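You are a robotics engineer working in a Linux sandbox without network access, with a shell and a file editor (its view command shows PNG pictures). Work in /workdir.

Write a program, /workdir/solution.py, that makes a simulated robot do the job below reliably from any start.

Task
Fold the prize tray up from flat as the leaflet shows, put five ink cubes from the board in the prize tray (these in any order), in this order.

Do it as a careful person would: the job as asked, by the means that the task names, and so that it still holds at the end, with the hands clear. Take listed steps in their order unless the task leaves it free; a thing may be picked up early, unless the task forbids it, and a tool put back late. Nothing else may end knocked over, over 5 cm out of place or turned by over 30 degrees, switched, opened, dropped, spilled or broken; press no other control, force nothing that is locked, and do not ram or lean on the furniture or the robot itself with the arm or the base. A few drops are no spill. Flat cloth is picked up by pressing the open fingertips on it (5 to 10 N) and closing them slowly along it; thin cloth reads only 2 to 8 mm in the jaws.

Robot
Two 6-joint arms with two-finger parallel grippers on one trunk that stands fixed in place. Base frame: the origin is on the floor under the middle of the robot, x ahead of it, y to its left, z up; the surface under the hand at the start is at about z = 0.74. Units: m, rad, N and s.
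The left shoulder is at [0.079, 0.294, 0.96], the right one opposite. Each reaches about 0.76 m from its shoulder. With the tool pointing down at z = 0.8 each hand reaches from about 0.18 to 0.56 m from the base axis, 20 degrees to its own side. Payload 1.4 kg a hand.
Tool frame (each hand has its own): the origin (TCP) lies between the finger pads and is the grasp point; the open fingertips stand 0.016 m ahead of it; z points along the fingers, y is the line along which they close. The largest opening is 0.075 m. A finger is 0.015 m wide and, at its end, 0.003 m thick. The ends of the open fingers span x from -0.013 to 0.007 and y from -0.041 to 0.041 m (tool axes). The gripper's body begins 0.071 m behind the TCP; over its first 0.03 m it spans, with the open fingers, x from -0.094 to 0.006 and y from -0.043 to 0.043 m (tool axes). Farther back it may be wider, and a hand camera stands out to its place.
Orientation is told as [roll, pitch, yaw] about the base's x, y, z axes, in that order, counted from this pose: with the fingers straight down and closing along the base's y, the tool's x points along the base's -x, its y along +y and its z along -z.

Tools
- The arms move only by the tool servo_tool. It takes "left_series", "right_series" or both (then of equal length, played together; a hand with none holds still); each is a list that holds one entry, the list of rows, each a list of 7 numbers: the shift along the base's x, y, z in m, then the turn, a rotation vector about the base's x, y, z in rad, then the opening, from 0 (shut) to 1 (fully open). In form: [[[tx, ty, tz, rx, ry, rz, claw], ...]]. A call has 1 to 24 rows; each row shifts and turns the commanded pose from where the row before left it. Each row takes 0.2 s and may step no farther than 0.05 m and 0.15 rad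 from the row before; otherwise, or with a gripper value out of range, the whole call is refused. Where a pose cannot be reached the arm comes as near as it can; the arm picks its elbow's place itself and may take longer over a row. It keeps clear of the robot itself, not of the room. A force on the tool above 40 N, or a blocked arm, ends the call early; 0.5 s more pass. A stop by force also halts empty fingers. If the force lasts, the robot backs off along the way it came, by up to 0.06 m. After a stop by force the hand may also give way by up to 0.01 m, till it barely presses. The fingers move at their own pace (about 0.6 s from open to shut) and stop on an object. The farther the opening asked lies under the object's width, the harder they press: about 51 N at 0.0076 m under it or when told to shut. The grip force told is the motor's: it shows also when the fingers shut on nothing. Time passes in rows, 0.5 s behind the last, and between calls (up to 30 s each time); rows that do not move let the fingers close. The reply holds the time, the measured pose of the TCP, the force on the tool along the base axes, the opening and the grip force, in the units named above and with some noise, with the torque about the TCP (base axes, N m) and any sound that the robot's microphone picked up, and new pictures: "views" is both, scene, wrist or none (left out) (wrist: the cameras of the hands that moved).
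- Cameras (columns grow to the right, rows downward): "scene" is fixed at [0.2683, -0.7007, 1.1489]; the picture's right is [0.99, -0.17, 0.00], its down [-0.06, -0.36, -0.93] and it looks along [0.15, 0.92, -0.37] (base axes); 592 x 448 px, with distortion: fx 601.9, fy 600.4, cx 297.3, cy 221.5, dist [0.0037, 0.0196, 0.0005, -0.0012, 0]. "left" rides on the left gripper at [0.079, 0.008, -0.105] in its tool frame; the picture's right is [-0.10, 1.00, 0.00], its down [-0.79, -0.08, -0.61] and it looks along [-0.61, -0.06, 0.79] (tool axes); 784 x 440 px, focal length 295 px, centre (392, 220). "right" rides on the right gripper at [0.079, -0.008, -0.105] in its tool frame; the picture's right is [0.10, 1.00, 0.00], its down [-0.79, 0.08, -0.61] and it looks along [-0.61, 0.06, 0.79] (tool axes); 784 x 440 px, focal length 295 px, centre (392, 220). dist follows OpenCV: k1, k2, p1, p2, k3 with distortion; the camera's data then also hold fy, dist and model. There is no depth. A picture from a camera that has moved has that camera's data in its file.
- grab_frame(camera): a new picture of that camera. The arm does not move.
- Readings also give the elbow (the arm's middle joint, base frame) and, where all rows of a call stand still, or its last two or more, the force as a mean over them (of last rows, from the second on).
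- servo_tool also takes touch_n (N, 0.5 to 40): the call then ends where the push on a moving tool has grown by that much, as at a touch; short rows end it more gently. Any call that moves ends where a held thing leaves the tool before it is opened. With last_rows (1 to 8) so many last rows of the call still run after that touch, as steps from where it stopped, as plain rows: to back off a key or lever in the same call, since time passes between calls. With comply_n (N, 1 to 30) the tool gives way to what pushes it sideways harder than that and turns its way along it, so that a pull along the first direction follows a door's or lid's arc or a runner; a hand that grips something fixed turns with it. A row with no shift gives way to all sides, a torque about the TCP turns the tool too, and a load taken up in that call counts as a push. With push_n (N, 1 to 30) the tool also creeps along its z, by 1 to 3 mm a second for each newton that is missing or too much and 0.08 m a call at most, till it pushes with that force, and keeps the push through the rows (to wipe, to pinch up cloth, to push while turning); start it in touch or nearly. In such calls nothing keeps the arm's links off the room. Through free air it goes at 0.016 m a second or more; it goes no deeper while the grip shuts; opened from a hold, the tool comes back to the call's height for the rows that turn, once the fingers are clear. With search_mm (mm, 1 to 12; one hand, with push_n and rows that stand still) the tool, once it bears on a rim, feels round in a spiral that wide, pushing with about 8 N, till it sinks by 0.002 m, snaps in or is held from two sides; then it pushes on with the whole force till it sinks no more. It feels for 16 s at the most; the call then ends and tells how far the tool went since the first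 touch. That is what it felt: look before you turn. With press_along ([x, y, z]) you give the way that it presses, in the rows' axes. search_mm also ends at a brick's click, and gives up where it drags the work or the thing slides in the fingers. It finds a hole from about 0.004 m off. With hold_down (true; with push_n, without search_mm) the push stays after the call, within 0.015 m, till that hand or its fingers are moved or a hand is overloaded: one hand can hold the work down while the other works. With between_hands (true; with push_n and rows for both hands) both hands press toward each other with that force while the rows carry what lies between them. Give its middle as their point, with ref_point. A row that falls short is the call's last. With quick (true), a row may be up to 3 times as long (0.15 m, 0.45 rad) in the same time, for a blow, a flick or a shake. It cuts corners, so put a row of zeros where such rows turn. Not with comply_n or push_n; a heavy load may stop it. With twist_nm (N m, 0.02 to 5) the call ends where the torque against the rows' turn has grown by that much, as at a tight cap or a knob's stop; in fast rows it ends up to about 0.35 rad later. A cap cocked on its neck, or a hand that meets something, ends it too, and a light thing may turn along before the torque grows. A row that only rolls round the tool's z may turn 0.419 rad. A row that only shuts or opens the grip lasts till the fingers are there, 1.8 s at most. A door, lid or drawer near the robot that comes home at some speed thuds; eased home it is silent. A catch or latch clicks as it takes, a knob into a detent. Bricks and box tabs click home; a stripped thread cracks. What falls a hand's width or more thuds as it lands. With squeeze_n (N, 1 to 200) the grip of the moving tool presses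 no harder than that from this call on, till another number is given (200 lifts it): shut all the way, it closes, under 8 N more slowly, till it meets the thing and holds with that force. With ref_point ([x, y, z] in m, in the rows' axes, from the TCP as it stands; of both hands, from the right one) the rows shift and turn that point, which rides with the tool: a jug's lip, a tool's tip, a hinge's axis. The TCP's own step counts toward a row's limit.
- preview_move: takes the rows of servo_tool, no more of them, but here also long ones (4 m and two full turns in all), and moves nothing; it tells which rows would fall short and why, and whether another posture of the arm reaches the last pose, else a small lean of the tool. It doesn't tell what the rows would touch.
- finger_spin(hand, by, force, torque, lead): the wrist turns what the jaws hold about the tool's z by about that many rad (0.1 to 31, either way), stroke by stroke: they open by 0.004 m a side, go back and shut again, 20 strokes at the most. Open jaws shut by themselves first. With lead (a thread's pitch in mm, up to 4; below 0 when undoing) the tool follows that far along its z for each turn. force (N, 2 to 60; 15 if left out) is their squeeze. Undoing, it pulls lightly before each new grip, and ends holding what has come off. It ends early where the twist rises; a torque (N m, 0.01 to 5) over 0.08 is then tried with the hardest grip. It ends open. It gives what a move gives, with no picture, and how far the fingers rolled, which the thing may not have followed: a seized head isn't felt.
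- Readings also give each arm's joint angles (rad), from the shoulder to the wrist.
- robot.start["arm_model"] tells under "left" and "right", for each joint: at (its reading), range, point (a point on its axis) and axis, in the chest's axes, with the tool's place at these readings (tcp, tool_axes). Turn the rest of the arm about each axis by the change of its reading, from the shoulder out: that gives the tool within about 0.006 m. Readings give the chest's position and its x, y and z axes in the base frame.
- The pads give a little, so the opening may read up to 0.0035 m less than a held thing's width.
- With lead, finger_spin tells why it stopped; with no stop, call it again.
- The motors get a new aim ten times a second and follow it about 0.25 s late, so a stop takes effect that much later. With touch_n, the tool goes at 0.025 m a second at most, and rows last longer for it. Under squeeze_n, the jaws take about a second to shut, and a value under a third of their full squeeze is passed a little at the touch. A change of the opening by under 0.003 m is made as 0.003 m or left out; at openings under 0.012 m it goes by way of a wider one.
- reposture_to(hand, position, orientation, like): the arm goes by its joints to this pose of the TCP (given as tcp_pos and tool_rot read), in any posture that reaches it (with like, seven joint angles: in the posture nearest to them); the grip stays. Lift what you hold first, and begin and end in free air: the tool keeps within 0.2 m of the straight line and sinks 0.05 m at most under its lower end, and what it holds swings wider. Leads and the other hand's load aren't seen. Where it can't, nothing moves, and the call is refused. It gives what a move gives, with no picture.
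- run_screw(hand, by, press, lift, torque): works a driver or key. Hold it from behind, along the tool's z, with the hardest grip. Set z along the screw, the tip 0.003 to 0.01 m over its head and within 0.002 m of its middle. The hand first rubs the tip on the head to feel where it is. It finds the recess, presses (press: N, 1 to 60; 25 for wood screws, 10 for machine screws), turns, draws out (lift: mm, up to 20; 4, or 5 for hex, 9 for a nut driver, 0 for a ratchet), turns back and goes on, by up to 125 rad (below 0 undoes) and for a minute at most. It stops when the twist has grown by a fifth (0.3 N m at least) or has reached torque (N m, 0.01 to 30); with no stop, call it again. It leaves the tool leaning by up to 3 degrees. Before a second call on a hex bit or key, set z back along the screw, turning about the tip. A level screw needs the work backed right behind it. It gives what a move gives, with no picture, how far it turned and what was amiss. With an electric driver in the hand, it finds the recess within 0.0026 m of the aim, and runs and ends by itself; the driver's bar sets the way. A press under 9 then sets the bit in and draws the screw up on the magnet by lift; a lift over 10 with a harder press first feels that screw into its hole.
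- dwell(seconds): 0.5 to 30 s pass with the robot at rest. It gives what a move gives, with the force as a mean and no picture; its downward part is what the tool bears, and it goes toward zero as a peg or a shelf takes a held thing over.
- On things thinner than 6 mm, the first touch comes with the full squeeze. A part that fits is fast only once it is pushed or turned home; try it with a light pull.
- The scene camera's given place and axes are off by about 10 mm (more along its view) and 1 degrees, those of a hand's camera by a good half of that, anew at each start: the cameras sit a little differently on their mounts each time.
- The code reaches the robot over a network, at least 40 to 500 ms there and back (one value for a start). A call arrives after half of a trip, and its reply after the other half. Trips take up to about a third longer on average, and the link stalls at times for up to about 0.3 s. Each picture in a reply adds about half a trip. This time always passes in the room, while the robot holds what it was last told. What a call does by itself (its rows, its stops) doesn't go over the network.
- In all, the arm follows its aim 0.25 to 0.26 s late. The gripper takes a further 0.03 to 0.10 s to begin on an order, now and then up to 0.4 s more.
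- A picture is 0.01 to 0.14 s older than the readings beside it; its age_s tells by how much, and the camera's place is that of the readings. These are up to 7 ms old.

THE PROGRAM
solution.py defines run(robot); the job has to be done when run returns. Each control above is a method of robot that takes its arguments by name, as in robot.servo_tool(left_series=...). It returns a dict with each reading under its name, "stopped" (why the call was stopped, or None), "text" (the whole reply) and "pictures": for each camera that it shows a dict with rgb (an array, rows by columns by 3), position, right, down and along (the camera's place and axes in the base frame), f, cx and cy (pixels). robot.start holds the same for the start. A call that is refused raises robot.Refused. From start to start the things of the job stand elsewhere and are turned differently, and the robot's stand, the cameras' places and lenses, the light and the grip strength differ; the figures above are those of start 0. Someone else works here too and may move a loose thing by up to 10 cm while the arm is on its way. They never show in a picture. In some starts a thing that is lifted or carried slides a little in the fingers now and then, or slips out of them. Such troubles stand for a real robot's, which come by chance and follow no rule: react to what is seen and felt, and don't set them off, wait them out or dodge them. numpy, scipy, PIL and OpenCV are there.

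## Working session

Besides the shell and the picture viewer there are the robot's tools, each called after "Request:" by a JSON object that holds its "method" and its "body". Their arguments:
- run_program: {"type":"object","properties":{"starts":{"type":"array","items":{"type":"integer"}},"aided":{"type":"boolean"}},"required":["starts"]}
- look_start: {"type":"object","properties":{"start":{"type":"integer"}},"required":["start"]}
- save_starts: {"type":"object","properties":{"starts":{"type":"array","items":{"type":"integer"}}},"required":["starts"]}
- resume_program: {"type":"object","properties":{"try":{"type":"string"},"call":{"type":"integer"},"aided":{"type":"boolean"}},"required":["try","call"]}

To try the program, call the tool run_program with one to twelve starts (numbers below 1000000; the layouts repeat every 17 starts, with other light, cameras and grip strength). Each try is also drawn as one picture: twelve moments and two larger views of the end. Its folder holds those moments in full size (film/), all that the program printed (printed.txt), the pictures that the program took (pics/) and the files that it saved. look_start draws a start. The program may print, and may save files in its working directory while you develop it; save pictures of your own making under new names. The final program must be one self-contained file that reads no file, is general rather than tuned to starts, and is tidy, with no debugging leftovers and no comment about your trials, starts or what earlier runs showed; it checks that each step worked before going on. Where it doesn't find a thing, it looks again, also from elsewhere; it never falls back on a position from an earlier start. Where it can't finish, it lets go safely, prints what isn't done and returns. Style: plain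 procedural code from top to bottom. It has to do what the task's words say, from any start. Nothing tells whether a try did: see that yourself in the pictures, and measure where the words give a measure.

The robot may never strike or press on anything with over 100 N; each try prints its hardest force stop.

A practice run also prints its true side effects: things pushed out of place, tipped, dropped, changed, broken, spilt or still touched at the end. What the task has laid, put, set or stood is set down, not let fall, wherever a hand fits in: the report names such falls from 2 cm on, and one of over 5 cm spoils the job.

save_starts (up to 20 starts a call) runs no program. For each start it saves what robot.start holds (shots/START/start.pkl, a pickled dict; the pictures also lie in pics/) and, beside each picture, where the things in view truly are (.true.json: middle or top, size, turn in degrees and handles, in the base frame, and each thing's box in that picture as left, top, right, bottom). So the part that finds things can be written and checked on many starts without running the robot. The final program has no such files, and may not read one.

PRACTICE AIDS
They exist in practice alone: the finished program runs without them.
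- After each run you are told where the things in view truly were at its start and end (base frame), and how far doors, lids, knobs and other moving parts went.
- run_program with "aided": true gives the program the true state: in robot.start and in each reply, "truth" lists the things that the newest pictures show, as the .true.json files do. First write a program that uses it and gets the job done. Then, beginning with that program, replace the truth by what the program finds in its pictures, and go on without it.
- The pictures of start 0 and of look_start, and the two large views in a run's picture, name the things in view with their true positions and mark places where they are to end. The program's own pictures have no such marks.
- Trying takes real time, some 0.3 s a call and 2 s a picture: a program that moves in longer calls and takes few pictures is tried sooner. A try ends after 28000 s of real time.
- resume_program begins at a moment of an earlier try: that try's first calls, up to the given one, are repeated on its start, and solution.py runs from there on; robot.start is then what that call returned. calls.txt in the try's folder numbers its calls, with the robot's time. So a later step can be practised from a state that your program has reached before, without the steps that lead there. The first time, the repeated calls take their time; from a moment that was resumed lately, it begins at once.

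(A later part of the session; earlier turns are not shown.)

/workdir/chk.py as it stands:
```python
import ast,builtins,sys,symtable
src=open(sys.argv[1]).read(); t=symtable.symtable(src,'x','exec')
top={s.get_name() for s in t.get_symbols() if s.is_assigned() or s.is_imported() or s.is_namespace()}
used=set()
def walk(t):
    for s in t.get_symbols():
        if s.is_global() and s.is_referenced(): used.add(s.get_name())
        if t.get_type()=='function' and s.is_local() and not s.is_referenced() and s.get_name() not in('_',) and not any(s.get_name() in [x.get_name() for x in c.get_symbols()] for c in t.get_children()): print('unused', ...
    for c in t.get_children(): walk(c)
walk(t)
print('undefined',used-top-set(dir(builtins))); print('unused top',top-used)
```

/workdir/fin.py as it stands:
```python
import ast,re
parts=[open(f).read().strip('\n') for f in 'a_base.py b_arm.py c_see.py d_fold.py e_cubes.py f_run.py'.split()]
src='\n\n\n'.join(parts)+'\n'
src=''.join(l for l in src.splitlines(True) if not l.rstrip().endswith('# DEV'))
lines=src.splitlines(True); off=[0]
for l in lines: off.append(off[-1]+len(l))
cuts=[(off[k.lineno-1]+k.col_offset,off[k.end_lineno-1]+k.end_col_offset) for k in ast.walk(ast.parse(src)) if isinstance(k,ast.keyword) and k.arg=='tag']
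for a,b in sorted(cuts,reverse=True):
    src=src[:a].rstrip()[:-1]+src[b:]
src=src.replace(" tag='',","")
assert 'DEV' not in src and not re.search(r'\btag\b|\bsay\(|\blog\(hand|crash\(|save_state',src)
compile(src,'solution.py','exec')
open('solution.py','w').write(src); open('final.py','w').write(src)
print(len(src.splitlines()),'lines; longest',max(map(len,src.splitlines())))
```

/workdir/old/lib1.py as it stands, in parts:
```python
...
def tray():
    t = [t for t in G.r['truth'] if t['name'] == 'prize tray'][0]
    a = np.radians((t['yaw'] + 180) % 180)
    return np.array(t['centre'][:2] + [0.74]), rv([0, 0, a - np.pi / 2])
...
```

```bash
cd /workdir && python3 fin.py && python3 chk.py final.py | grep -v genexpr | grep -v ^unused; cmp final.py solution.py; cp final.py final_083.py; diff final_082.py final.py
```

```text
1607 lines; longest 135
undefined set()
1425a1426,1435
> def sits_well(hand):
>     """False if the held cube's label shows between the fingers, but well away from where it belongs."""
>     view, (tip, R) = take_view(hand), pose(hand)
>     view['clear'][:] = 1
>     top = tip + GRIP_DEPTH * UP
>     sight = (top - view['eye']) / np.linalg.norm(top - view['eye'])
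>     offsets = [cube['c'] - top for height in (0.002, -0.007) for cube in search_cubes(view, top + height * UP, 0.04)]
>     return min((np.linalg.norm(np.cross(offset, sight)) for offset in offsets if abs(offset @ R[:, 1]) < 0.003), default=0) < 0.01
> 
> 
1427a1438,1440
>     def look():  # what seems to stand higher than a cube on the board is a patch of wood in the glare
>         return [cube for cube in search_cubes(take_view(hand), top, 0.045) if cube['c'][2] < BOARD + CUBE_HEIGHT + 0.007]
> 
1429c1442
<     seen = search_cubes(take_view(hand), top, 0.045)
---
>     seen = look()
1432c1445
<             seen = search_cubes(take_view(hand), top, 0.045)
---
>             seen = look()
1480c1493
<         if not holds_cube(hand):
---
>         if not (holds_cube(hand) and sits_well(hand)):
1514,1520c1527,1531
<     if not pick_up(hand, cube, plan['to_pick'], lean):
<         setbacks = [manner('pick', hand, plan['to_pick'])]
<     elif not put_in(hand, tray, plan['slot'], plan['to_put'], lean):
<         setbacks = [manner('put', hand, plan['to_put']), tuple(plan['slot'])]
<     else:
<         return True
<     tray['setbacks'].update(setbacks)
---
>     if pick_up(hand, cube, plan['to_pick'], lean):
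>         if put_in(hand, tray, plan['slot'], plan['to_put'], lean):
>             return True
>         tray['setbacks'].update([manner('put', hand, plan['to_put']), tuple(plan['slot'])])
>     tray['setbacks'][manner('pick', hand, plan['to_pick'])] += 1
```

Request:
{"method": "run_program", "body": {"starts": [136,137,138,139,141,143,144,146,147,149,152,156]}}

```text
start 136: the program ran to its end; ended at 1492 s after 641 calls; force stops 3, the hardest at 40 N; side effects: none; picture: runs/083_start136/film.png
truly, at the start (base frame, m): prize tray middle [0.366, 0.193, 0.741], turned -110.0 degrees; ink cube middle [0.405, -0.149, 0.76], turned -88.0 degrees; prize tray inside top [0.369, 0.191, 0.742], turned -110.0 degrees; ink cube middle [0.405, -0.071, 0.76], turned -94.0 degrees; ink cube middle [0.325, -0.071, 0.76], turned -87.0 degrees; ink cube middle [0.325, -0.149, 0.76], turned -95.0 degrees; ink cube middle [0.485, -0.11, 0.76], turned -86.0 degrees; board middle [0.405, -0.11, 0.745], turned -90.0 degrees; prize tray right front ear middle [0.246, 0.107, 0.741], turned to 0.0 degrees (shut 90.0, open 0.0); prize tray right outer wall middle [0.326, 0.082, 0.741], turned to 0.0 degrees (shut 90.0, open 0.0); leaf-stamped t-shirt middle [0.448, -0.356, 0.77], its own corners (two of the hem, then the upper outer ends) [[0.467, -0.308, 0.742], [0.462, -0.373, 0.741], [0.465, -0.44, 0.741], [0.409, -0.294, 0.741]], the middle of its top edge [0.437, -0.409, 0.767], 21% lying open; prize tray front wall middle [0.285, 0.222, 0.741], turned to 0.0 degrees (shut 90.0, open 0.0); prize tray right wall top middle [0.318, 0.059, 0.741], turned to 0.0 degrees (shut 90.0, open 0.0); prize tray right inner wall middle [0.31, 0.036, 0.741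], turned to 0.0 degrees (shut 90.0, open 0.0); prize tray right back ear middle [0.404, 0.05, 0.741], turned to 0.0 degrees (shut 90.0, open 0.0); prize tray back wall middle [0.446, 0.164, 0.741], turned to 0.0 degrees (shut 90.0, open 0.0)
truly, at the end (base frame, m): prize tray middle [0.37, 0.179, 0.741], turned 91.0 degrees; ink cube middle [0.341, 0.223, 0.752], turned -179.0 degrees; prize tray inside top [0.366, 0.179, 0.742], turned 91.0 degrees; ink cube middle [0.388, 0.224, 0.752], turned -180.0 degrees; ink cube middle [0.339, 0.182, 0.752], turned -88.0 degrees; ink cube middle [0.393, 0.182, 0.752], turned -16.0 degrees; ink cube middle [0.392, 0.133, 0.752], turned -17.0 degrees; prize tray right wall top middle [0.368, 0.273, 0.785], turned to 90.7 degrees (shut 90.0, open 0.0); prize tray right back ear middle [0.332, 0.272, 0.762], turned to 89.5 degrees (shut 90.0, open 0.0); prize tray right outer wall middle [0.368, 0.275, 0.763], turned to 89.4 degrees (shut 90.0, open 0.0); prize tray right inner wall middle [0.368, 0.27, 0.763], turned to 88.9 degrees (shut 90.0, open 0.0); leaf-stamped t-shirt middle [0.448, -0.356, 0.77], its own corners (two of the hem, then the upper outer ends) [[0.467, -0.308, 0.742], [0.462, -0.373, 0.741], [0.465, -0.44, 0.741], [0.409, -0.294, 0.741]], the middle of its top edge [0.437, -0.409, 0.767], 21% lying open; prize tray right front ear middle [0.404, 0.273, 0.762], turned to 89.5 degrees (shut 90.0, open 0.0); prize tray back wall middle [0.306, 0.178, 0.763], turned to 89.3 degrees (shut 90.0, open 0.0); prize tray front wall middle [0.434, 0.18, 0.763], turned to 89.4 degrees (shut 90.0, open 0.0); folded yellow t-shirt middle [0.4, -0.665, 0.771], turned -89.0 degrees
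truly, parts that move: prize tray right front ear turns from 90 (shut) to 0 (open) degrees: 0 at the start, -6.8 to 147.1 on the way, 89.5 at the end; prize tray right outer wall turns from 90 (shut) to 0 (open) degrees: 0 at the start, -0.2 to 90.4 on the way, 89.4 at the end; prize tray front wall turns from 90 (shut) to 0 (open) degrees: 0 at the start, 0 to 140.7 on the way, 89.4 at the end; prize tray right wall top turns from 90 (shut) to 0 (open) degrees: 0 at the start, -0.1 to 124 on the way, 90.7 at the end; prize tray right inner wall turns from 90 (shut) to 0 (open) degrees: 0 at the start, -0.1 to 107.8 on the way, 88.9 at the end; prize tray right back ear turns from 90 (shut) to 0 (open) degrees: 0 at the start, -22 to 156.4 on the way, 89.5 at the end; prize tray back wall turns from 90 (shut) to 0 (open) degrees: 0 at the start, 0 to 147.2 on the way, 89.3 at the end; prize tray left outer wall turns from 90 (shut) to 0 (open) degrees: 0 at the start, -0.3 to 90.6 on the way, 89.4 at the end
The tray is folded and latched, and the five ink cubes are in it.

start 137: the program ran to its end; ended at 1598 s after 736 calls; force stops 3, the hardest at 40 N; side effects: none; picture: runs/083_start137/film.png
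truly, at the start (base frame, m): prize tray middle [0.468, 0.127, 0.741], turned -110.0 degrees; ink cube middle [0.38, -0.225, 0.76], turned -102.0 degrees; prize tray inside top [0.471, 0.126, 0.742], turned -110.0 degrees; ink cube middle [0.469, -0.158, 0.76], turned -101.0 degrees; ink cube middle [0.39, -0.147, 0.76], turned -94.0 degrees; ink cube middle [0.544, -0.207, 0.76], turned -93.0 degrees; ink cube middle [0.459, -0.235, 0.76], turned -95.0 degrees; prize tray right front ear middle [0.347, 0.042, 0.741], turned to 0.0 degrees (shut 90.0, open 0.0); prize tray front wall middle [0.387, 0.157, 0.741], turned to 0.0 degrees (shut 90.0, open 0.0); prize tray right outer wall middle [0.428, 0.017, 0.741], turned to 0.0 degrees (shut 90.0, open 0.0); prize tray right wall top middle [0.419, -0.006, 0.741], turned to 0.0 degrees (shut 90.0, open 0.0); prize tray right inner wall middle [0.411, -0.029, 0.741], turned to 0.0 degrees (shut 90.0, open 0.0); prize tray right back ear middle [0.506, -0.015, 0.741], turned to 0.0 degrees (shut 90.0, open 0.0); prize tray left front ear middle [0.43, 0.27, 0.741], turned to 0.0 degrees (shut 90.0, open 0.0); prize tray back wall middle [0.548, 0.098, 0.741], turned to 0.0 degrees (shut 90.0, open 0.0); prize tray left outer wall middle [0.508, 0.238, 0.741], turned to 0.0 degrees (shut 90.0, open 0.0)
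truly, at the end (base frame, m): prize tray middle [0.387, 0.097, 0.741], turned 90.0 degrees; ink cube middle [0.407, 0.148, 0.752], turned -180.0 degrees; prize tray inside top [0.383, 0.097, 0.742], turned 90.0 degrees; ink cube middle [0.36, 0.148, 0.752], turned 1.0 degrees; ink cube middle [0.413, 0.095, 0.752], turned -88.0 degrees; ink cube middle [0.365, 0.096, 0.752], turned -90.0 degrees; ink cube middle [0.411, 0.047, 0.752], turned -89.0 degrees; prize tray right wall top middle [0.387, 0.191, 0.785], turned to 88.3 degrees (shut 90.0, open 0.0); prize tray right outer wall middle [0.387, 0.193, 0.763], turned to 89.4 degrees (shut 90.0, open 0.0); prize tray right inner wall middle [0.387, 0.188, 0.764], turned to 90.8 degrees (shut 90.0, open 0.0); leaf-stamped t-shirt middle [0.548, -0.456, 0.77], its own corners (two of the hem, then the upper outer ends) [[0.567, -0.408, 0.742], [0.562, -0.473, 0.741], [0.565, -0.54, 0.741], [0.509, -0.394, 0.741]], the middle of its top edge [0.537, -0.509, 0.767], 21% lying open; board middle [0.464, -0.196, 0.745], turned -97.0 degrees; prize tray back wall middle [0.323, 0.097, 0.763], turned to 89.4 degrees (shut 90.0, open 0.0); prize tray front wall middle [0.45, 0.097, 0.763], turned to 90.6 degrees (shut 90.0, open 0.0); prize tray left wall top middle [0.387, 0.003, 0.785], turned to 88.1 degrees (shut 90.0, open 0.0); prize tray left back ear middle [0.351, 0.003, 0.762], turned to 89.5 degrees (shut 90.0, open 0.0)
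truly, parts that move: prize tray right front ear turns from 90 (shut) to 0 (open) degrees: 0 at the start, -7.1 to 148.2 on the way, 89.6 at the end; prize tray front wall turns from 90 (shut) to 0 (open) degrees: 0 at the start, 0 to 140.8 on the way, 90.6 at the end; prize tray right outer wall turns from 90 (shut) to 0 (open) degrees: 0 at the start, -0.3 to 90.7 on the way, 89.4 at the end; prize tray right wall top turns from 90 (shut) to 0 (open) degrees: 0 at the start, -2.4 to 114.1 on the way, 88.3 at the end; prize tray right inner wall turns from 90 (shut) to 0 (open) degrees: 0 at the start, 0 to 129.7 on the way, 90.8 at the end; prize tray right back ear turns from 90 (shut) to 0 (open) degrees: 0 at the start, -11.8 to 154.1 on the way, 89.5 at the end; prize tray left front ear turns from 90 (shut) to 0 (open) degrees: 0 at the start, -7.1 to 149.3 on the way, 89.6 at the end; prize tray back wall turns from 90 (shut) to 0 (open) degrees: 0 at the start, 0 to 143.1 on the way, 89.4 at the end
The tray is folded and latched, and the five ink cubes are in it.

start 138: the program ran to its end; ended at 1368 s after 635 calls; force stops 3, the hardest at 40 N; side effects: none; picture: runs/083_start138/film.png
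truly, at the start (base frame, m): prize tray middle [0.391, 0.155, 0.741], turned -103.0 degrees; ink cube middle [0.546, -0.113, 0.76], turned 92.0 degrees; prize tray inside top [0.395, 0.154, 0.742], turned -103.0 degrees; ink cube middle [0.466, -0.123, 0.76], turned 99.0 degrees; ink cube middle [0.392, -0.172, 0.76], turned 101.0 degrees; ink cube middle [0.476, -0.201, 0.76], turned 93.0 degrees; ink cube middle [0.556, -0.19, 0.76], turned 100.0 degrees; board middle [0.471, -0.162, 0.745], turned 97.0 degrees; prize tray right front ear middle [0.282, 0.056, 0.741], turned to 0.0 degrees (shut 90.0, open 0.0); prize tray right outer wall middle [0.365, 0.04, 0.741], turned to 0.0 degrees (shut 90.0, open 0.0); prize tray front wall middle [0.308, 0.174, 0.741], turned to 0.0 degrees (shut 90.0, open 0.0); prize tray right wall top middle [0.359, 0.016, 0.741], turned to 0.0 degrees (shut 90.0, open 0.0); prize tray right inner wall middle [0.353, -0.007, 0.741], turned to 0.0 degrees (shut 90.0, open 0.0); prize tray right back ear middle [0.446, 0.017, 0.741], turned to 0.0 degrees (shut 90.0, open 0.0); prize tray back wall middle [0.475, 0.135, 0.741], turned to 0.0 degrees (shut 90.0, open 0.0); prize tray left front ear middle [0.337, 0.292, 0.741], turned to 0.0 degrees (shut 90.0, open 0.0)
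truly, at the end (base frame, m): prize tray middle [0.387, 0.143, 0.741], turned 91.0 degrees; ink cube middle [0.362, 0.194, 0.752], turned -180.0 degrees; prize tray inside top [0.383, 0.143, 0.742], turned 91.0 degrees; ink cube middle [0.41, 0.194, 0.752], turned 163.0 degrees; ink cube middle [0.365, 0.146, 0.752], turned 85.0 degrees; ink cube middle [0.414, 0.145, 0.752], turned 179.0 degrees; ink cube middle [0.365, 0.095, 0.752], turned 89.0 degrees; prize tray right wall top middle [0.386, 0.237, 0.785], turned to 87.5 degrees (shut 90.0, open 0.0); prize tray right back ear middle [0.35, 0.236, 0.762], turned to 89.5 degrees (shut 90.0, open 0.0); prize tray right outer wall middle [0.386, 0.239, 0.763], turned to 89.4 degrees (shut 90.0, open 0.0); prize tray right inner wall middle [0.386, 0.234, 0.764], turned to 91.6 degrees (shut 90.0, open 0.0); leaf-stamped t-shirt middle [0.498, -0.406, 0.77], its own corners (two of the hem, then the upper outer ends) [[0.517, -0.358, 0.742], [0.512, -0.423, 0.741], [0.515, -0.49, 0.741], [0.459, -0.344, 0.741]], the middle of its top edge [0.487, -0.459, 0.767], 21% lying open; prize tray back wall middle [0.323, 0.142, 0.763], turned to 89.4 degrees (shut 90.0, open 0.0); prize tray front wall middle [0.45, 0.144, 0.763], turned to 90.2 degrees (shut 90.0, open 0.0); board middle [0.471, -0.162, 0.745], turned 97.0 degrees; folded yellow t-shirt middle [0.45, -0.715, 0.771], turned -89.0 degrees
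truly, parts that move: prize tray right front ear turns from 90 (shut) to 0 (open) degrees: 0 at the start, -4 to 147 on the way, 89.6 at the end; prize tray right outer wall turns from 90 (shut) to 0 (open) degrees: 0 at the start, -0.3 to 90.1 on the way, 89.4 at the end; prize tray front wall turns from 90 (shut) to 0 (open) degrees: 0 at the start, 0 to 139.3 on the way, 90.2 at the end; prize tray right wall top turns from 90 (shut) to 0 (open) degrees: 0 at the start, -0.5 to 104.3 on the way, 87.5 at the end; prize tray right inner wall turns from 90 (shut) to 0 (open) degrees: 0 at the start, -0.1 to 106.1 on the way, 91.6 at the end; prize tray right back ear turns from 90 (shut) to 0 (open) degrees: 0 at the start, -15.7 to 155.4 on the way, 89.5 at the end; prize tray back wall turns from 90 (shut) to 0 (open) degrees: 0 at the start, 0 to 144.8 on the way, 89.4 at the end; prize tray left front ear turns from 90 (shut) to 0 (open) degrees: 0 at the start, -4 to 152.7 on the way, 89.6 at the end
The tray is folded and latched, and the five ink cubes are in it.

start 139: the program ran to its end; ended at 1429 s after 630 calls; force stops 4, the hardest at 40 N; side effects: none; picture: runs/083_start139/film.png
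truly, at the start (base frame, m): prize tray middle [0.371, 0.154, 0.741], turned 85.0 degrees; ink cube middle [0.402, -0.154, 0.76], turned 73.0 degrees; prize tray inside top [0.367, 0.154, 0.742], turned 85.0 degrees; ink cube middle [0.308, -0.213, 0.76], turned 74.0 degrees; ink cube middle [0.324, -0.137, 0.76], turned 80.0 degrees; ink cube middle [0.238, -0.158, 0.76], turned 82.0 degrees; ink cube middle [0.386, -0.23, 0.76], turned 81.0 degrees; board middle [0.316, -0.175, 0.745], turned 78.0 degrees; prize tray left back ear middle [0.276, 0.041, 0.741], turned to 0.0 degrees (shut 90.0, open 0.0); prize tray left outer wall middle [0.36, 0.036, 0.741], turned to 0.0 degrees (shut 90.0, open 0.0); prize tray back wall middle [0.286, 0.162, 0.741], turned to 0.0 degrees (shut 90.0, open 0.0); prize tray left wall top middle [0.358, 0.012, 0.741], turned to 0.0 degrees (shut 90.0, open 0.0); prize tray left inner wall middle [0.356, -0.012, 0.741], turned to 0.0 degrees (shut 90.0, open 0.0); prize tray left front ear middle [0.443, 0.026, 0.741], turned to 0.0 degrees (shut 90.0, open 0.0); prize tray front wall middle [0.456, 0.146, 0.741], turned to 0.0 degrees (shut 90.0, open 0.0); leaf-stamped t-shirt middle [0.398, -0.406, 0.77], its own corners (two of the hem, then the upper outer ends) [[0.417, -0.358, 0.742], [0.412, -0.423, 0.741], [0.415, -0.49, 0.741], [0.359, -0.344, 0.741]], the middle of its top edge [0.387, -0.459, 0.767], 21% lying open
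truly, at the end (base frame, m): prize tray middle [0.375, 0.143, 0.741], turned -89.0 degrees; ink cube middle [0.394, 0.191, 0.752], turned 92.0 degrees; prize tray inside top [0.379, 0.143, 0.742], turned -89.0 degrees; ink cube middle [0.346, 0.192, 0.752], turned 92.0 degrees; ink cube middle [0.397, 0.143, 0.752], turned 163.0 degrees; ink cube middle [0.351, 0.139, 0.752], turned 93.0 degrees; ink cube middle [0.401, 0.094, 0.752], turned 1.0 degrees; leaf-stamped t-shirt middle [0.398, -0.406, 0.77], its own corners (two of the hem, then the upper outer ends) [[0.417, -0.358, 0.742], [0.412, -0.423, 0.741], [0.415, -0.49, 0.741], [0.359, -0.344, 0.741]], the middle of its top edge [0.387, -0.459, 0.767], 21% lying open; prize tray left wall top middle [0.373, 0.236, 0.785], turned to 86.0 degrees (shut 90.0, open 0.0); prize tray left front ear middle [0.337, 0.236, 0.762], turned to 89.5 degrees (shut 90.0, open 0.0); prize tray left outer wall middle [0.373, 0.239, 0.763], turned to 89.4 degrees (shut 90.0, open 0.0); prize tray left inner wall middle [0.373, 0.234, 0.764], turned to 93.1 degrees (shut 90.0, open 0.0); board middle [0.316, -0.175, 0.745], turned 78.0 degrees; prize tray front wall middle [0.311, 0.141, 0.763], turned to 89.3 degrees (shut 90.0, open 0.0); prize tray back wall middle [0.439, 0.144, 0.763], turned to 89.4 degrees (shut 90.0, open 0.0); folded yellow t-shirt middle [0.35, -0.715, 0.771], turned -89.0 degrees
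truly, parts that move: prize tray left back ear turns from 90 (shut) to 0 (open) degrees: 0 at the start, -7.6 to 148.7 on the way, 89.5 at the end; prize tray left outer wall turns from 90 (shut) to 0 (open) degrees: 0 at the start, -0.2 to 90.4 on the way, 89.4 at the end; prize tray back wall turns from 90 (shut) to 0 (open) degrees: 0 at the start, 0 to 141.2 on the way, 89.4 at the end; prize tray left wall top turns from 90 (shut) to 0 (open) degrees: 0 at the start, -0.2 to 93.2 on the way, 86 at the end; prize tray left inner wall turns from 90 (shut) to 0 (open) degrees: 0 at the start, -0.1 to 107.5 on the way, 93.1 at the end; prize tray left front ear turns from 90 (shut) to 0 (open) degrees: 0 at the start, -25.4 to 156 on the way, 89.5 at the end; prize tray front wall turns from 90 (shut) to 0 (open) degrees: 0 at the start, 0 to 148.3 on the way, 89.3 at the end; prize tray right back ear turns from 90 (shut) to 0 (open) degrees: 0 at the start, -7.6 to 152.5 on the way, 89.5 at the end
The tray is folded and latched, and the five ink cubes are in it.

start 141: the program ran to its end; ended at 1236 s after 605 calls; force stops 0; side effects: none; picture: runs/083_start141/film.png
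truly, at the start (base frame, m): prize tray middle [0.428, 0.117, 0.741], turned -55.0 degrees; ink cube middle [0.399, -0.125, 0.76], turned -97.0 degrees; prize tray inside top [0.431, 0.119, 0.742], turned -55.0 degrees; ink cube middle [0.319, -0.121, 0.76], turned -90.0 degrees; ink cube middle [0.315, -0.198, 0.76], turned -98.0 degrees; ink cube middle [0.395, -0.202, 0.76], turned -91.0 degrees; ink cube middle [0.477, -0.168, 0.76], turned -89.0 degrees; board middle [0.397, -0.164, 0.745], turned -93.0 degrees; prize tray left front ear middle [0.29, 0.168, 0.741], turned to 0.0 degrees (shut 90.0, open 0.0); prize tray front wall middle [0.357, 0.068, 0.741], turned to 0.0 degrees (shut 90.0, open 0.0); prize tray left outer wall middle [0.36, 0.214, 0.741], turned to 0.0 degrees (shut 90.0, open 0.0); prize tray right front ear middle [0.428, -0.031, 0.741], turned to 0.0 degrees (shut 90.0, open 0.0); prize tray left wall top middle [0.346, 0.234, 0.741], turned to 0.0 degrees (shut 90.0, open 0.0); leaf-stamped t-shirt middle [0.448, -0.406, 0.77], its own corners (two of the hem, then the upper outer ends) [[0.467, -0.358, 0.742], [0.462, -0.423, 0.741], [0.465, -0.49, 0.741], [0.409, -0.344, 0.741]], the middle of its top edge [0.437, -0.459, 0.767], 21% lying open; prize tray left inner wall middle [0.333, 0.253, 0.741], turned to 0.0 degrees (shut 90.0, open 0.0); prize tray right outer wall middle [0.495, 0.02, 0.741], turned to 0.0 degrees (shut 90.0, open 0.0)
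truly, at the end (base frame, m): prize tray middle [0.399, 0.145, 0.741], turned 90.0 degrees; ink cube middle [0.421, 0.191, 0.752], turned -89.0 degrees; prize tray inside top [0.395, 0.145, 0.742], turned 90.0 degrees; ink cube middle [0.373, 0.193, 0.752], turned -179.0 degrees; ink cube middle [0.426, 0.148, 0.752], turned -90.0 degrees; ink cube middle [0.374, 0.151, 0.752], turned -1.0 degrees; ink cube middle [0.425, 0.099, 0.752], turned -90.0 degrees; leaf-stamped t-shirt middle [0.448, -0.406, 0.77], its own corners (two of the hem, then the upper outer ends) [[0.467, -0.358, 0.742], [0.462, -0.423, 0.741], [0.465, -0.49, 0.741], [0.409, -0.344, 0.741]], the middle of its top edge [0.437, -0.459, 0.767], 21% lying open; prize tray right wall top middle [0.399, 0.239, 0.785], turned to 86.8 degrees (shut 90.0, open 0.0); prize tray right back ear middle [0.363, 0.239, 0.762], turned to 89.5 degrees (shut 90.0, open 0.0); prize tray right outer wall middle [0.399, 0.241, 0.763], turned to 89.4 degrees (shut 90.0, open 0.0); prize tray right inner wall middle [0.399, 0.236, 0.764], turned to 92.3 degrees (shut 90.0, open 0.0); prize tray back wall middle [0.335, 0.146, 0.763], turned to 89.4 degrees (shut 90.0, open 0.0); board middle [0.397, -0.164, 0.745], turned -93.0 degrees; prize tray front wall middle [0.462, 0.145, 0.763], turned to 90.6 degrees (shut 90.0, open 0.0); folded yellow t-shirt middle [0.4, -0.715, 0.771], turned -89.0 degrees
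truly, parts that move: prize tray left front ear turns from 90 (shut) to 0 (open) degrees: 0 at the start, -12.1 to 151.8 on the way, 89.6 at the end; prize tray front wall turns from 90 (shut) to 0 (open) degrees: 0 at the start, 0 to 142.6 on the way, 90.6 at the end; prize tray left outer wall turns from 90 (shut) to 0 (open) degrees: 0 at the start, -0.3 to 90.7 on the way, 89.4 at the end; prize tray right front ear turns from 90 (shut) to 0 (open) degrees: 0 at the start, -12.1 to 147.5 on the way, 89.6 at the end; prize tray left wall top turns from 90 (shut) to 0 (open) degrees: 0 at the start, -0.4 to 117.5 on the way, 95.9 at the end; prize tray left inner wall turns from 90 (shut) to 0 (open) degrees: 0 at the start, -0.1 to 107.8 on the way, 83.2 at the end; prize tray right outer wall turns from 90 (shut) to 0 (open) degrees: 0 at the start, -0.3 to 90.5 on the way, 89.4 at the end; prize tray back wall turns from 90 (shut) to 0 (open) degrees: 0 at the start, 0 to 150.7 on the way, 89.4 at the end
The tray is folded and latched, and the five ink cubes are in it.

start 143: the program ran to its end; ended at 1615 s after 738 calls; force stops 9, the hardest at 40 N; side effects: none; picture: runs/083_start143/film.png
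truly, at the start (base frame, m): prize tray middle [0.531, 0.178, 0.741], turned -90.0 degrees; ink cube middle [0.51, -0.101, 0.76], turned -91.0 degrees; prize tray inside top [0.535, 0.178, 0.742], turned -90.0 degrees; ink cube middle [0.514, -0.023, 0.76], turned -97.0 degrees; ink cube middle [0.43, -0.097, 0.76], turned -98.0 degrees; ink cube middle [0.434, -0.019, 0.76], turned -90.0 degrees; ink cube middle [0.592, -0.065, 0.76], turned -89.0 degrees; folded yellow t-shirt middle [0.5, -0.615, 0.771], turned -89.0 degrees; folded yellow t-shirt middle [0.51, -0.611, 0.75], turned -91.0 degrees; prize tray front wall middle [0.445, 0.178, 0.741], turned to 0.0 degrees (shut 90.0, open 0.0); prize tray right front ear middle [0.447, 0.057, 0.741], turned to 0.0 degrees (shut 90.0, open 0.0); prize tray left front ear middle [0.447, 0.299, 0.741], turned to 0.0 degrees (shut 90.0, open 0.0); leaf-stamped t-shirt middle [0.548, -0.306, 0.77], its own corners (two of the hem, then the upper outer ends) [[0.567, -0.258, 0.742], [0.562, -0.323, 0.741], [0.565, -0.39, 0.741], [0.509, -0.244, 0.741]], the middle of its top edge [0.537, -0.359, 0.767], 21% lying open; prize tray right outer wall middle [0.531, 0.06, 0.741], turned to -0.0 degrees (shut 90.0, open 0.0); prize tray right wall top middle [0.531, 0.035, 0.741], turned to -0.0 degrees (shut 90.0, open 0.0); prize tray right inner wall middle [0.531, 0.011, 0.741], turned to -0.0 degrees (shut 90.0, open 0.0)
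truly, at the end (base frame, m): prize tray middle [0.382, 0.132, 0.741], turned 91.0 degrees; ink cube middle [0.403, 0.18, 0.752], turned -179.0 degrees; prize tray inside top [0.378, 0.131, 0.742], turned 91.0 degrees; ink cube middle [0.358, 0.175, 0.752], turned -179.0 degrees; ink cube middle [0.405, 0.131, 0.752], turned -90.0 degrees; ink cube middle [0.358, 0.129, 0.752], turned -90.0 degrees; ink cube middle [0.406, 0.085, 0.752], turned -89.0 degrees; prize tray right wall top middle [0.38, 0.225, 0.785], turned to 92.4 degrees (shut 90.0, open 0.0); prize tray right back ear middle [0.344, 0.224, 0.761], turned to 89.6 degrees (shut 90.0, open 0.0); prize tray right outer wall middle [0.38, 0.228, 0.763], turned to 89.4 degrees (shut 90.0, open 0.0); prize tray right inner wall middle [0.38, 0.222, 0.763], turned to 86.6 degrees (shut 90.0, open 0.0); leaf-stamped t-shirt middle [0.548, -0.306, 0.77], its own corners (two of the hem, then the upper outer ends) [[0.567, -0.258, 0.742], [0.562, -0.323, 0.741], [0.565, -0.39, 0.741], [0.509, -0.244, 0.741]], the middle of its top edge [0.537, -0.359, 0.766], 21% lying open; prize tray back wall middle [0.318, 0.13, 0.763], turned to 90.6 degrees (shut 90.0, open 0.0); folded yellow t-shirt middle [0.5, -0.615, 0.771], turned -89.0 degrees; prize tray front wall middle [0.445, 0.133, 0.763], turned to 90.6 degrees (shut 90.0, open 0.0); folded yellow t-shirt middle [0.51, -0.611, 0.75], turned -91.0 degrees
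truly, parts that move: prize tray front wall turns from 90 (shut) to 0 (open) degrees: 0 at the start, 0 to 139.8 on the way, 90.6 at the end; prize tray right front ear turns from 90 (shut) to 0 (open) degrees: 0 at the start, -5.3 to 148.8 on the way, 89.6 at the end; prize tray left front ear turns from 90 (shut) to 0 (open) degrees: 0 at the start, -5.3 to 149.9 on the way, 89.6 at the end; prize tray right outer wall turns from 90 (shut) to 0 (open) degrees: -0 at the start, -0.3 to 90.5 on the way, 89.4 at the end; prize tray right wall top turns from 90 (shut) to 0 (open) degrees: -0 at the start, -0.6 to 110 on the way, 92.4 at the end; prize tray right inner wall turns from 90 (shut) to 0 (open) degrees: -0 at the start, -0.4 to 106.8 on the way, 86.6 at the end; prize tray left outer wall turns from 90 (shut) to 0 (open) degrees: 0 at the start, -0.2 to 90.3 on the way, 89.4 at the end; prize tray left wall top turns from 90 (shut) to 0 (open) degrees: 0 at the start, -1 to 114.9 on the way, 88.9 at the end
The tray is folded and latched, and the five ink cubes are in it.

start 144: the program ran to its end; ended at 2049 s after 942 calls; force stops 7, the hardest at 40 N; side effects: none; picture: runs/083_start144/film.png
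truly, at the start (base frame, m): prize tray middle [0.364, 0.239, 0.741], turned 111.0 degrees; ink cube middle [0.378, -0.171, 0.76], turned -103.0 degrees; prize tray inside top [0.36, 0.238, 0.742], turned 111.0 degrees; ink cube middle [0.465, -0.155, 0.76], turned -101.0 degrees; ink cube middle [0.301, -0.15, 0.76], turned -110.0 degrees; ink cube middle [0.399, -0.096, 0.76], turned -109.0 degrees; ink cube middle [0.321, -0.075, 0.76], turned -102.0 degrees; prize tray left outer wall middle [0.406, 0.129, 0.741], turned to 0.0 degrees (shut 90.0, open 0.0); board middle [0.388, -0.134, 0.745], turned -105.0 degrees; prize tray left back ear middle [0.329, 0.096, 0.741], turned to 0.0 degrees (shut 90.0, open 0.0); prize tray left wall top middle [0.415, 0.106, 0.741], turned to 0.0 degrees (shut 90.0, open 0.0); prize tray back wall middle [0.284, 0.208, 0.741], turned to 0.0 degrees (shut 90.0, open 0.0); prize tray left inner wall middle [0.424, 0.084, 0.741], turned to 0.0 degrees (shut 90.0, open 0.0); prize tray left front ear middle [0.486, 0.157, 0.741], turned to 0.0 degrees (shut 90.0, open 0.0); prize tray front wall middle [0.444, 0.27, 0.741], turned to 0.0 degrees (shut 90.0, open 0.0); prize tray right outer wall middle [0.321, 0.349, 0.741], turned to 0.0 degrees (shut 90.0, open 0.0)
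truly, at the end (base frame, m): prize tray middle [0.372, 0.177, 0.741], turned -92.0 degrees; ink cube middle [0.348, 0.224, 0.752], turned 179.0 degrees; prize tray inside top [0.376, 0.177, 0.742], turned -92.0 degrees; ink cube middle [0.394, 0.224, 0.752], turned 179.0 degrees; ink cube middle [0.344, 0.176, 0.752], turned -91.0 degrees; ink cube middle [0.392, 0.176, 0.752], turned 179.0 degrees; ink cube middle [0.348, 0.128, 0.752], turned -90.0 degrees; prize tray left wall top middle [0.375, 0.271, 0.785], turned to 86.9 degrees (shut 90.0, open 0.0); prize tray left front ear middle [0.339, 0.272, 0.762], turned to 89.6 degrees (shut 90.0, open 0.0); prize tray left outer wall middle [0.375, 0.273, 0.763], turned to 89.4 degrees (shut 90.0, open 0.0); prize tray left inner wall middle [0.375, 0.268, 0.764], turned to 92.3 degrees (shut 90.0, open 0.0); leaf-stamped t-shirt middle [0.448, -0.356, 0.77], its own corners (two of the hem, then the upper outer ends) [[0.467, -0.308, 0.742], [0.462, -0.373, 0.741], [0.465, -0.44, 0.741], [0.409, -0.294, 0.741]], the middle of its top edge [0.437, -0.409, 0.767], 21% lying open; prize tray front wall middle [0.309, 0.179, 0.763], turned to 89.4 degrees (shut 90.0, open 0.0); prize tray back wall middle [0.436, 0.176, 0.763], turned to 90.6 degrees (shut 90.0, open 0.0); folded yellow t-shirt middle [0.4, -0.665, 0.771], turned -89.0 degrees; folded yellow t-shirt middle [0.41, -0.661, 0.75], turned -91.0 degrees
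truly, parts that move: prize tray left outer wall turns from 90 (shut) to 0 (open) degrees: 0 at the start, -0.4 to 90.6 on the way, 89.4 at the end; prize tray left back ear turns from 90 (shut) to 0 (open) degrees: 0 at the start, -5.3 to 146.7 on the way, 89.6 at the end; prize tray left wall top turns from 90 (shut) to 0 (open) degrees: 0 at the start, -0.1 to 121.4 on the way, 86.9 at the end; prize tray back wall turns from 90 (shut) to 0 (open) degrees: 0 at the start, 0 to 139.9 on the way, 90.6 at the end; prize tray left inner wall turns from 90 (shut) to 0 (open) degrees: 0 at the start, -0.1 to 128.7 on the way, 92.3 at the end; prize tray left front ear turns from 90 (shut) to 0 (open) degrees: 0 at the start, -23.7 to 155.1 on the way, 89.6 at the end; prize tray front wall turns from 90 (shut) to 0 (open) degrees: 0 at the start, 0 to 147.6 on the way, 89.4 at the end; prize tray right outer wall turns from 90 (shut) to 0 (open) degrees: 0 at the start, -0.2 to 90.6 on the way, 89.4 at the end
The tray is folded and latched, and the five ink cubes are in it.

start 146: the program ran to its end; ended at 1316 s after 616 calls; force stops 2, the hardest at 40 N; side effects: none; picture: runs/083_start146/film.png
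truly, at the start (base frame, m): prize tray middle [0.492, 0.27, 0.741], turned -63.0 degrees; ink cube middle [0.444, -0.101, 0.76], turned -95.0 degrees; prize tray inside top [0.496, 0.272, 0.742], turned -63.0 degrees; ink cube middle [0.523, -0.023, 0.76], turned -94.0 degrees; ink cube middle [0.524, -0.101, 0.76], turned -88.0 degrees; ink cube middle [0.604, -0.061, 0.76], turned -86.0 degrees; ink cube middle [0.443, -0.023, 0.76], turned -87.0 degrees; prize tray front wall middle [0.416, 0.231, 0.741], turned to 0.0 degrees (shut 90.0, open 0.0); prize tray left front ear middle [0.362, 0.339, 0.741], turned to 0.0 degrees (shut 90.0, open 0.0); prize tray left outer wall middle [0.438, 0.375, 0.741], turned to 0.0 degrees (shut 90.0, open 0.0); prize tray right front ear middle [0.474, 0.124, 0.741], turned to 0.0 degrees (shut 90.0, open 0.0); prize tray left wall top middle [0.427, 0.397, 0.741], turned to 0.0 degrees (shut 90.0, open 0.0); prize tray left inner wall middle [0.416, 0.418, 0.741], turned to 0.0 degrees (shut 90.0, open 0.0); prize tray right outer wall middle [0.547, 0.166, 0.741], turned to 0.0 degrees (shut 90.0, open 0.0); prize tray right wall top middle [0.558, 0.144, 0.741], turned to 0.0 degrees (shut 90.0, open 0.0); prize tray back wall middle [0.568, 0.31, 0.741], turned to 0.0 degrees (shut 90.0, open 0.0)
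truly, at the end (base frame, m): prize tray middle [0.405, 0.226, 0.741], turned 91.0 degrees; ink cube middle [0.425, 0.275, 0.752], turned -179.0 degrees; prize tray inside top [0.401, 0.226, 0.742], turned 91.0 degrees; ink cube middle [0.378, 0.272, 0.752], turned -178.0 degrees; ink cube middle [0.424, 0.224, 0.752], turned -180.0 degrees; ink cube middle [0.428, 0.18, 0.752], turned -18.0 degrees; ink cube middle [0.381, 0.178, 0.752], turned 0.0 degrees; prize tray right wall top middle [0.403, 0.32, 0.785], turned to 87.5 degrees (shut 90.0, open 0.0); prize tray right outer wall middle [0.403, 0.322, 0.763], turned to 89.4 degrees (shut 90.0, open 0.0); prize tray right inner wall middle [0.403, 0.317, 0.764], turned to 91.6 degrees (shut 90.0, open 0.0); prize tray back wall middle [0.341, 0.225, 0.763], turned to 90.4 degrees (shut 90.0, open 0.0); prize tray front wall middle [0.468, 0.227, 0.763], turned to 90.2 degrees (shut 90.0, open 0.0); leaf-stamped t-shirt middle [0.548, -0.306, 0.77], its own corners (two of the hem, then the upper outer ends) [[0.567, -0.258, 0.742], [0.562, -0.323, 0.741], [0.565, -0.39, 0.741], [0.509, -0.244, 0.741]], the middle of its top edge [0.537, -0.359, 0.767], 21% lying open; prize tray left wall top middle [0.406, 0.133, 0.785], turned to 87.0 degrees (shut 90.0, open 0.0); prize tray left inner wall middle [0.406, 0.135, 0.764], turned to 92.1 degrees (shut 90.0, open 0.0); prize tray left outer wall middle [0.406, 0.13, 0.763], turned to 89.4 degrees (shut 90.0, open 0.0)
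truly, parts that move: prize tray front wall turns from 90 (shut) to 0 (open) degrees: 0 at the start, 0 to 140.9 on the way, 90.2 at the end; prize tray left front ear turns from 90 (shut) to 0 (open) degrees: 0 at the start, -7.5 to 150.5 on the way, 89.6 at the end; prize tray left outer wall turns from 90 (shut) to 0 (open) degrees: 0 at the start, -0.3 to 90.6 on the way, 89.4 at the end; prize tray right front ear turns from 90 (shut) to 0 (open) degrees: 0 at the start, -7.5 to 151.4 on the way, 89.6 at the end; prize tray left wall top turns from 90 (shut) to 0 (open) degrees: 0 at the start, 0 to 88.2 on the way, 87 at the end; prize tray left inner wall turns from 90 (shut) to 0 (open) degrees: 0 at the start, 0 to 108.3 on the way, 92.1 at the end; prize tray right outer wall turns from 90 (shut) to 0 (open) degrees: 0 at the start, -0.2 to 90.4 on the way, 89.4 at the end; prize tray right wall top turns from 90 (shut) to 0 (open) degrees: 0 at the start, -0.1 to 104.8 on the way, 87.5 at the end
The tray is folded and latched, and the five ink cubes are in it.

start 147: the program ran to its end; ended at 1539 s after 721 calls; force stops 5, the hardest at 40 N; side effects: none; picture: runs/083_start147/film.png
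truly, at the start (base frame, m): prize tray middle [0.392, 0.31, 0.741], turned 60.0 degrees; ink cube middle [0.38, 0.046, 0.76], turned -103.0 degrees; prize tray inside top [0.389, 0.312, 0.742], turned 60.0 degrees; ink cube middle [0.368, -0.031, 0.76], turned -97.0 degrees; ink cube middle [0.289, -0.018, 0.76], turned -104.0 degrees; ink cube middle [0.453, -0.005, 0.76], turned -95.0 degrees; ink cube middle [0.301, 0.059, 0.76], turned -96.0 degrees; prize tray left back ear middle [0.259, 0.248, 0.741], turned to 0.0 degrees (shut 90.0, open 0.0); prize tray left outer wall middle [0.333, 0.208, 0.741], turned to 0.0 degrees (shut 90.0, open 0.0); prize tray left wall top middle [0.32, 0.187, 0.741], turned to 0.0 degrees (shut 90.0, open 0.0); prize tray back wall middle [0.319, 0.353, 0.741], turned to 0.0 degrees (shut 90.0, open 0.0); prize tray left inner wall middle [0.308, 0.166, 0.741], turned to 0.0 degrees (shut 90.0, open 0.0); prize tray left front ear middle [0.404, 0.163, 0.741], turned to 0.0 degrees (shut 90.0, open 0.0); folded yellow t-shirt middle [0.4, -0.565, 0.771], turned -89.0 degrees; leaf-stamped t-shirt middle [0.448, -0.256, 0.77], its own corners (two of the hem, then the upper outer ends) [[0.467, -0.208, 0.742], [0.462, -0.273, 0.741], [0.465, -0.34, 0.741], [0.409, -0.194, 0.741]], the middle of its top edge [0.437, -0.309, 0.767], 21% lying open; prize tray front wall middle [0.466, 0.266, 0.741], turned to 0.0 degrees (shut 90.0, open 0.0)
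truly, at the end (base frame, m): prize tray middle [0.388, 0.225, 0.741], turned -91.0 degrees; ink cube middle [0.363, 0.272, 0.752], turned 178.0 degrees; prize tray inside top [0.392, 0.225, 0.742], turned -91.0 degrees; ink cube middle [0.411, 0.273, 0.752], turned -90.0 degrees; ink cube middle [0.364, 0.228, 0.752], turned -92.0 degrees; ink cube middle [0.414, 0.22, 0.752], turned -91.0 degrees; ink cube middle [0.361, 0.179, 0.752], turned 178.0 degrees; prize tray left wall top middle [0.389, 0.319, 0.785], turned to 87.7 degrees (shut 90.0, open 0.0); prize tray left outer wall middle [0.389, 0.321, 0.763], turned to 89.4 degrees (shut 90.0, open 0.0); prize tray left inner wall middle [0.389, 0.316, 0.764], turned to 91.4 degrees (shut 90.0, open 0.0); prize tray front wall middle [0.325, 0.226, 0.763], turned to 90.6 degrees (shut 90.0, open 0.0); folded yellow t-shirt middle [0.4, -0.565, 0.771], turned -89.0 degrees; leaf-stamped t-shirt middle [0.448, -0.256, 0.77], its own corners (two of the hem, then the upper outer ends) [[0.467, -0.208, 0.742], [0.462, -0.273, 0.741], [0.465, -0.34, 0.741], [0.409, -0.194, 0.741]], the middle of its top edge [0.437, -0.309, 0.767], 21% lying open; folded yellow t-shirt middle [0.41, -0.56, 0.75], turned -91.0 degrees; prize tray back wall middle [0.451, 0.225, 0.763], turned to 90.6 degrees (shut 90.0, open 0.0); prize tray right wall top middle [0.387, 0.132, 0.785], turned to 88.7 degrees (shut 90.0, open 0.0)
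truly, parts that move: prize tray left back ear turns from 90 (shut) to 0 (open) degrees: 0 at the start, -4.1 to 146.7 on the way, 89.6 at the end; prize tray left outer wall turns from 90 (shut) to 0 (open) degrees: 0 at the start, -0.3 to 90.5 on the way, 89.4 at the end; prize tray left wall top turns from 90 (shut) to 0 (open) degrees: 0 at the start, -0.8 to 115.3 on the way, 87.7 at the end; prize tray back wall turns from 90 (shut) to 0 (open) degrees: 0 at the start, 0 to 139 on the way, 90.6 at the end; prize tray left inner wall turns from 90 (shut) to 0 (open) degrees: 0 at the start, -0.3 to 120.3 on the way, 91.4 at the end; prize tray left front ear turns from 90 (shut) to 0 (open) degrees: 0 at the start, -13.9 to 153.6 on the way, 89.6 at the end; prize tray front wall turns from 90 (shut) to 0 (open) degrees: 0 at the start, 0 to 144.1 on the way, 90.6 at the end; prize tray right outer wall turns from 90 (shut) to 0 (open) degrees: 0 at the start, -0.2 to 91.6 on the way, 89.4 at the end
The tray is folded and latched, and the five ink cubes are in it.

start 149: the program ran to its end; ended at 1537 s after 700 calls; force stops 1, the hardest at 40 N; side effects: none; picture: runs/083_start149/film.png
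truly, at the start (base frame, m): prize tray middle [0.433, 0.167, 0.741], turned -86.0 degrees; ink cube middle [0.501, -0.124, 0.76], turned -100.0 degrees; prize tray inside top [0.437, 0.167, 0.742], turned -86.0 degrees; ink cube middle [0.576, -0.171, 0.76], turned -92.0 degrees; ink cube middle [0.421, -0.116, 0.76], turned -93.0 degrees; ink cube middle [0.413, -0.193, 0.76], turned -101.0 degrees; ink cube middle [0.493, -0.202, 0.76], turned -94.0 degrees; prize tray front wall middle [0.348, 0.161, 0.741], turned to 0.0 degrees (shut 90.0, open 0.0); prize tray right front ear middle [0.357, 0.041, 0.741], turned to 0.0 degrees (shut 90.0, open 0.0); prize tray right outer wall middle [0.441, 0.049, 0.741], turned to 0.0 degrees (shut 90.0, open 0.0); prize tray left front ear middle [0.341, 0.282, 0.741], turned to 0.0 degrees (shut 90.0, open 0.0); prize tray right wall top middle [0.442, 0.025, 0.741], turned to 0.0 degrees (shut 90.0, open 0.0); prize tray right inner wall middle [0.444, 0.001, 0.741], turned to 0.0 degrees (shut 90.0, open 0.0); prize tray left outer wall middle [0.425, 0.285, 0.741], turned to 0.0 degrees (shut 90.0, open 0.0); board middle [0.497, -0.163, 0.745], turned -96.0 degrees; prize tray back wall middle [0.519, 0.172, 0.741], turned to 0.0 degrees (shut 90.0, open 0.0)
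truly, at the end (base frame, m): prize tray middle [0.389, 0.188, 0.741], turned 90.0 degrees; ink cube middle [0.409, 0.236, 0.752], turned -179.0 degrees; prize tray inside top [0.385, 0.188, 0.742], turned 90.0 degrees; ink cube middle [0.413, 0.192, 0.752], turned -18.0 degrees; ink cube middle [0.364, 0.194, 0.752], turned 1.0 degrees; ink cube middle [0.411, 0.141, 0.752], turned 1.0 degrees; ink cube middle [0.361, 0.142, 0.752], turned 0.0 degrees; prize tray right wall top middle [0.389, 0.282, 0.785], turned to 91.3 degrees (shut 90.0, open 0.0); prize tray right back ear middle [0.352, 0.281, 0.762], turned to 89.6 degrees (shut 90.0, open 0.0); prize tray right outer wall middle [0.389, 0.284, 0.763], turned to 89.4 degrees (shut 90.0, open 0.0); prize tray right inner wall middle [0.389, 0.279, 0.763], turned to 88.9 degrees (shut 90.0, open 0.0); prize tray back wall middle [0.325, 0.188, 0.763], turned to 89.4 degrees (shut 90.0, open 0.0); leaf-stamped t-shirt middle [0.548, -0.406, 0.77], its own corners (two of the hem, then the upper outer ends) [[0.567, -0.357, 0.742], [0.562, -0.423, 0.741], [0.565, -0.49, 0.741], [0.509, -0.343, 0.741]], the middle of its top edge [0.537, -0.459, 0.767], 21% lying open; prize tray front wall middle [0.452, 0.188, 0.763], turned to 89.4 degrees (shut 90.0, open 0.0); prize tray left wall top middle [0.389, 0.094, 0.785], turned to 89.2 degrees (shut 90.0, open 0.0); prize tray left back ear middle [0.353, 0.094, 0.762], turned to 89.5 degrees (shut 90.0, open 0.0)
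truly, parts that move: prize tray front wall turns from 90 (shut) to 0 (open) degrees: 0 at the start, 0 to 138.7 on the way, 89.4 at the end; prize tray right front ear turns from 90 (shut) to 0 (open) degrees: 0 at the start, -3.2 to 151.9 on the way, 89.6 at the end; prize tray right outer wall turns from 90 (shut) to 0 (open) degrees: 0 at the start, -0.3 to 90.6 on the way, 89.4 at the end; prize tray left front ear turns from 90 (shut) to 0 (open) degrees: 0 at the start, -3.2 to 150.9 on the way, 89.5 at the end; prize tray right wall top turns from 90 (shut) to 0 (open) degrees: 0 at the start, -0.8 to 121 on the way, 91.3 at the end; prize tray right inner wall turns from 90 (shut) to 0 (open) degrees: 0 at the start, -0.1 to 144.9 on the way, 88.9 at the end; prize tray left outer wall turns from 90 (shut) to 0 (open) degrees: 0 at the start, -0.4 to 90.5 on the way, 89.4 at the end; prize tray back wall turns from 90 (shut) to 0 (open) degrees: 0 at the start, 0 to 145 on the way, 89.4 at the end
The tray is folded and latched, and the five ink cubes are in it.

start 152: the program ran to its end; ended at 1496 s after 656 calls; force stops 1, the hardest at 40 N; side effects: none; picture: runs/083_start152/film.png
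truly, at the start (base frame, m): prize tray middle [0.427, 0.168, 0.741], turned -28.0 degrees; ink cube middle [0.418, -0.197, 0.76], turned -97.0 degrees; prize tray inside top [0.428, 0.171, 0.742], turned -28.0 degrees; ink cube middle [0.43, -0.12, 0.76], turned -103.0 degrees; ink cube middle [0.503, -0.171, 0.76], turned -95.0 degrees; ink cube middle [0.339, -0.185, 0.76], turned -104.0 degrees; ink cube middle [0.351, -0.108, 0.76], turned -96.0 degrees; board middle [0.424, -0.159, 0.745], turned -99.0 degrees; prize tray left front ear middle [0.28, 0.151, 0.741], turned to 0.0 degrees (shut 90.0, open 0.0); prize tray front wall middle [0.386, 0.092, 0.741], turned to 0.0 degrees (shut 90.0, open 0.0); prize tray left outer wall middle [0.322, 0.223, 0.741], turned to 0.0 degrees (shut 90.0, open 0.0); prize tray left wall top middle [0.301, 0.235, 0.741], turned to 0.0 degrees (shut 90.0, open 0.0); prize tray left inner wall middle [0.28, 0.246, 0.741], turned to 0.0 degrees (shut 90.0, open 0.0); prize tray right front ear middle [0.494, 0.037, 0.741], turned to 0.0 degrees (shut 90.0, open 0.0); prize tray left back ear middle [0.359, 0.299, 0.741], turned to 0.0 degrees (shut 90.0, open 0.0); prize tray back wall middle [0.467, 0.243, 0.741], turned to -0.0 degrees (shut 90.0, open 0.0)
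truly, at the end (base frame, m): prize tray middle [0.393, 0.139, 0.741], turned 90.0 degrees; ink cube middle [0.368, 0.187, 0.752], turned -179.0 degrees; prize tray inside top [0.389, 0.139, 0.742], turned 90.0 degrees; ink cube middle [0.414, 0.143, 0.752], turned 0.0 degrees; ink cube middle [0.413, 0.187, 0.752], turned 0.0 degrees; ink cube middle [0.367, 0.137, 0.752], turned -1.0 degrees; ink cube middle [0.371, 0.084, 0.752], turned -89.0 degrees; leaf-stamped t-shirt middle [0.498, -0.406, 0.77], its own corners (two of the hem, then the upper outer ends) [[0.517, -0.358, 0.742], [0.512, -0.423, 0.741], [0.515, -0.49, 0.741], [0.459, -0.344, 0.741]], the middle of its top edge [0.487, -0.459, 0.767], 21% lying open; prize tray right wall top middle [0.394, 0.232, 0.785], turned to 86.0 degrees (shut 90.0, open 0.0); prize tray right back ear middle [0.358, 0.232, 0.761], turned to 89.6 degrees (shut 90.0, open 0.0); prize tray right outer wall middle [0.394, 0.235, 0.763], turned to 89.4 degrees (shut 90.0, open 0.0); prize tray right inner wall middle [0.394, 0.23, 0.764], turned to 93.0 degrees (shut 90.0, open 0.0); prize tray back wall middle [0.33, 0.139, 0.763], turned to 90.6 degrees (shut 90.0, open 0.0); board middle [0.424, -0.159, 0.745], turned -99.0 degrees; prize tray front wall middle [0.457, 0.139, 0.763], turned to 89.4 degrees (shut 90.0, open 0.0); folded yellow t-shirt middle [0.45, -0.715, 0.771], turned -89.0 degrees
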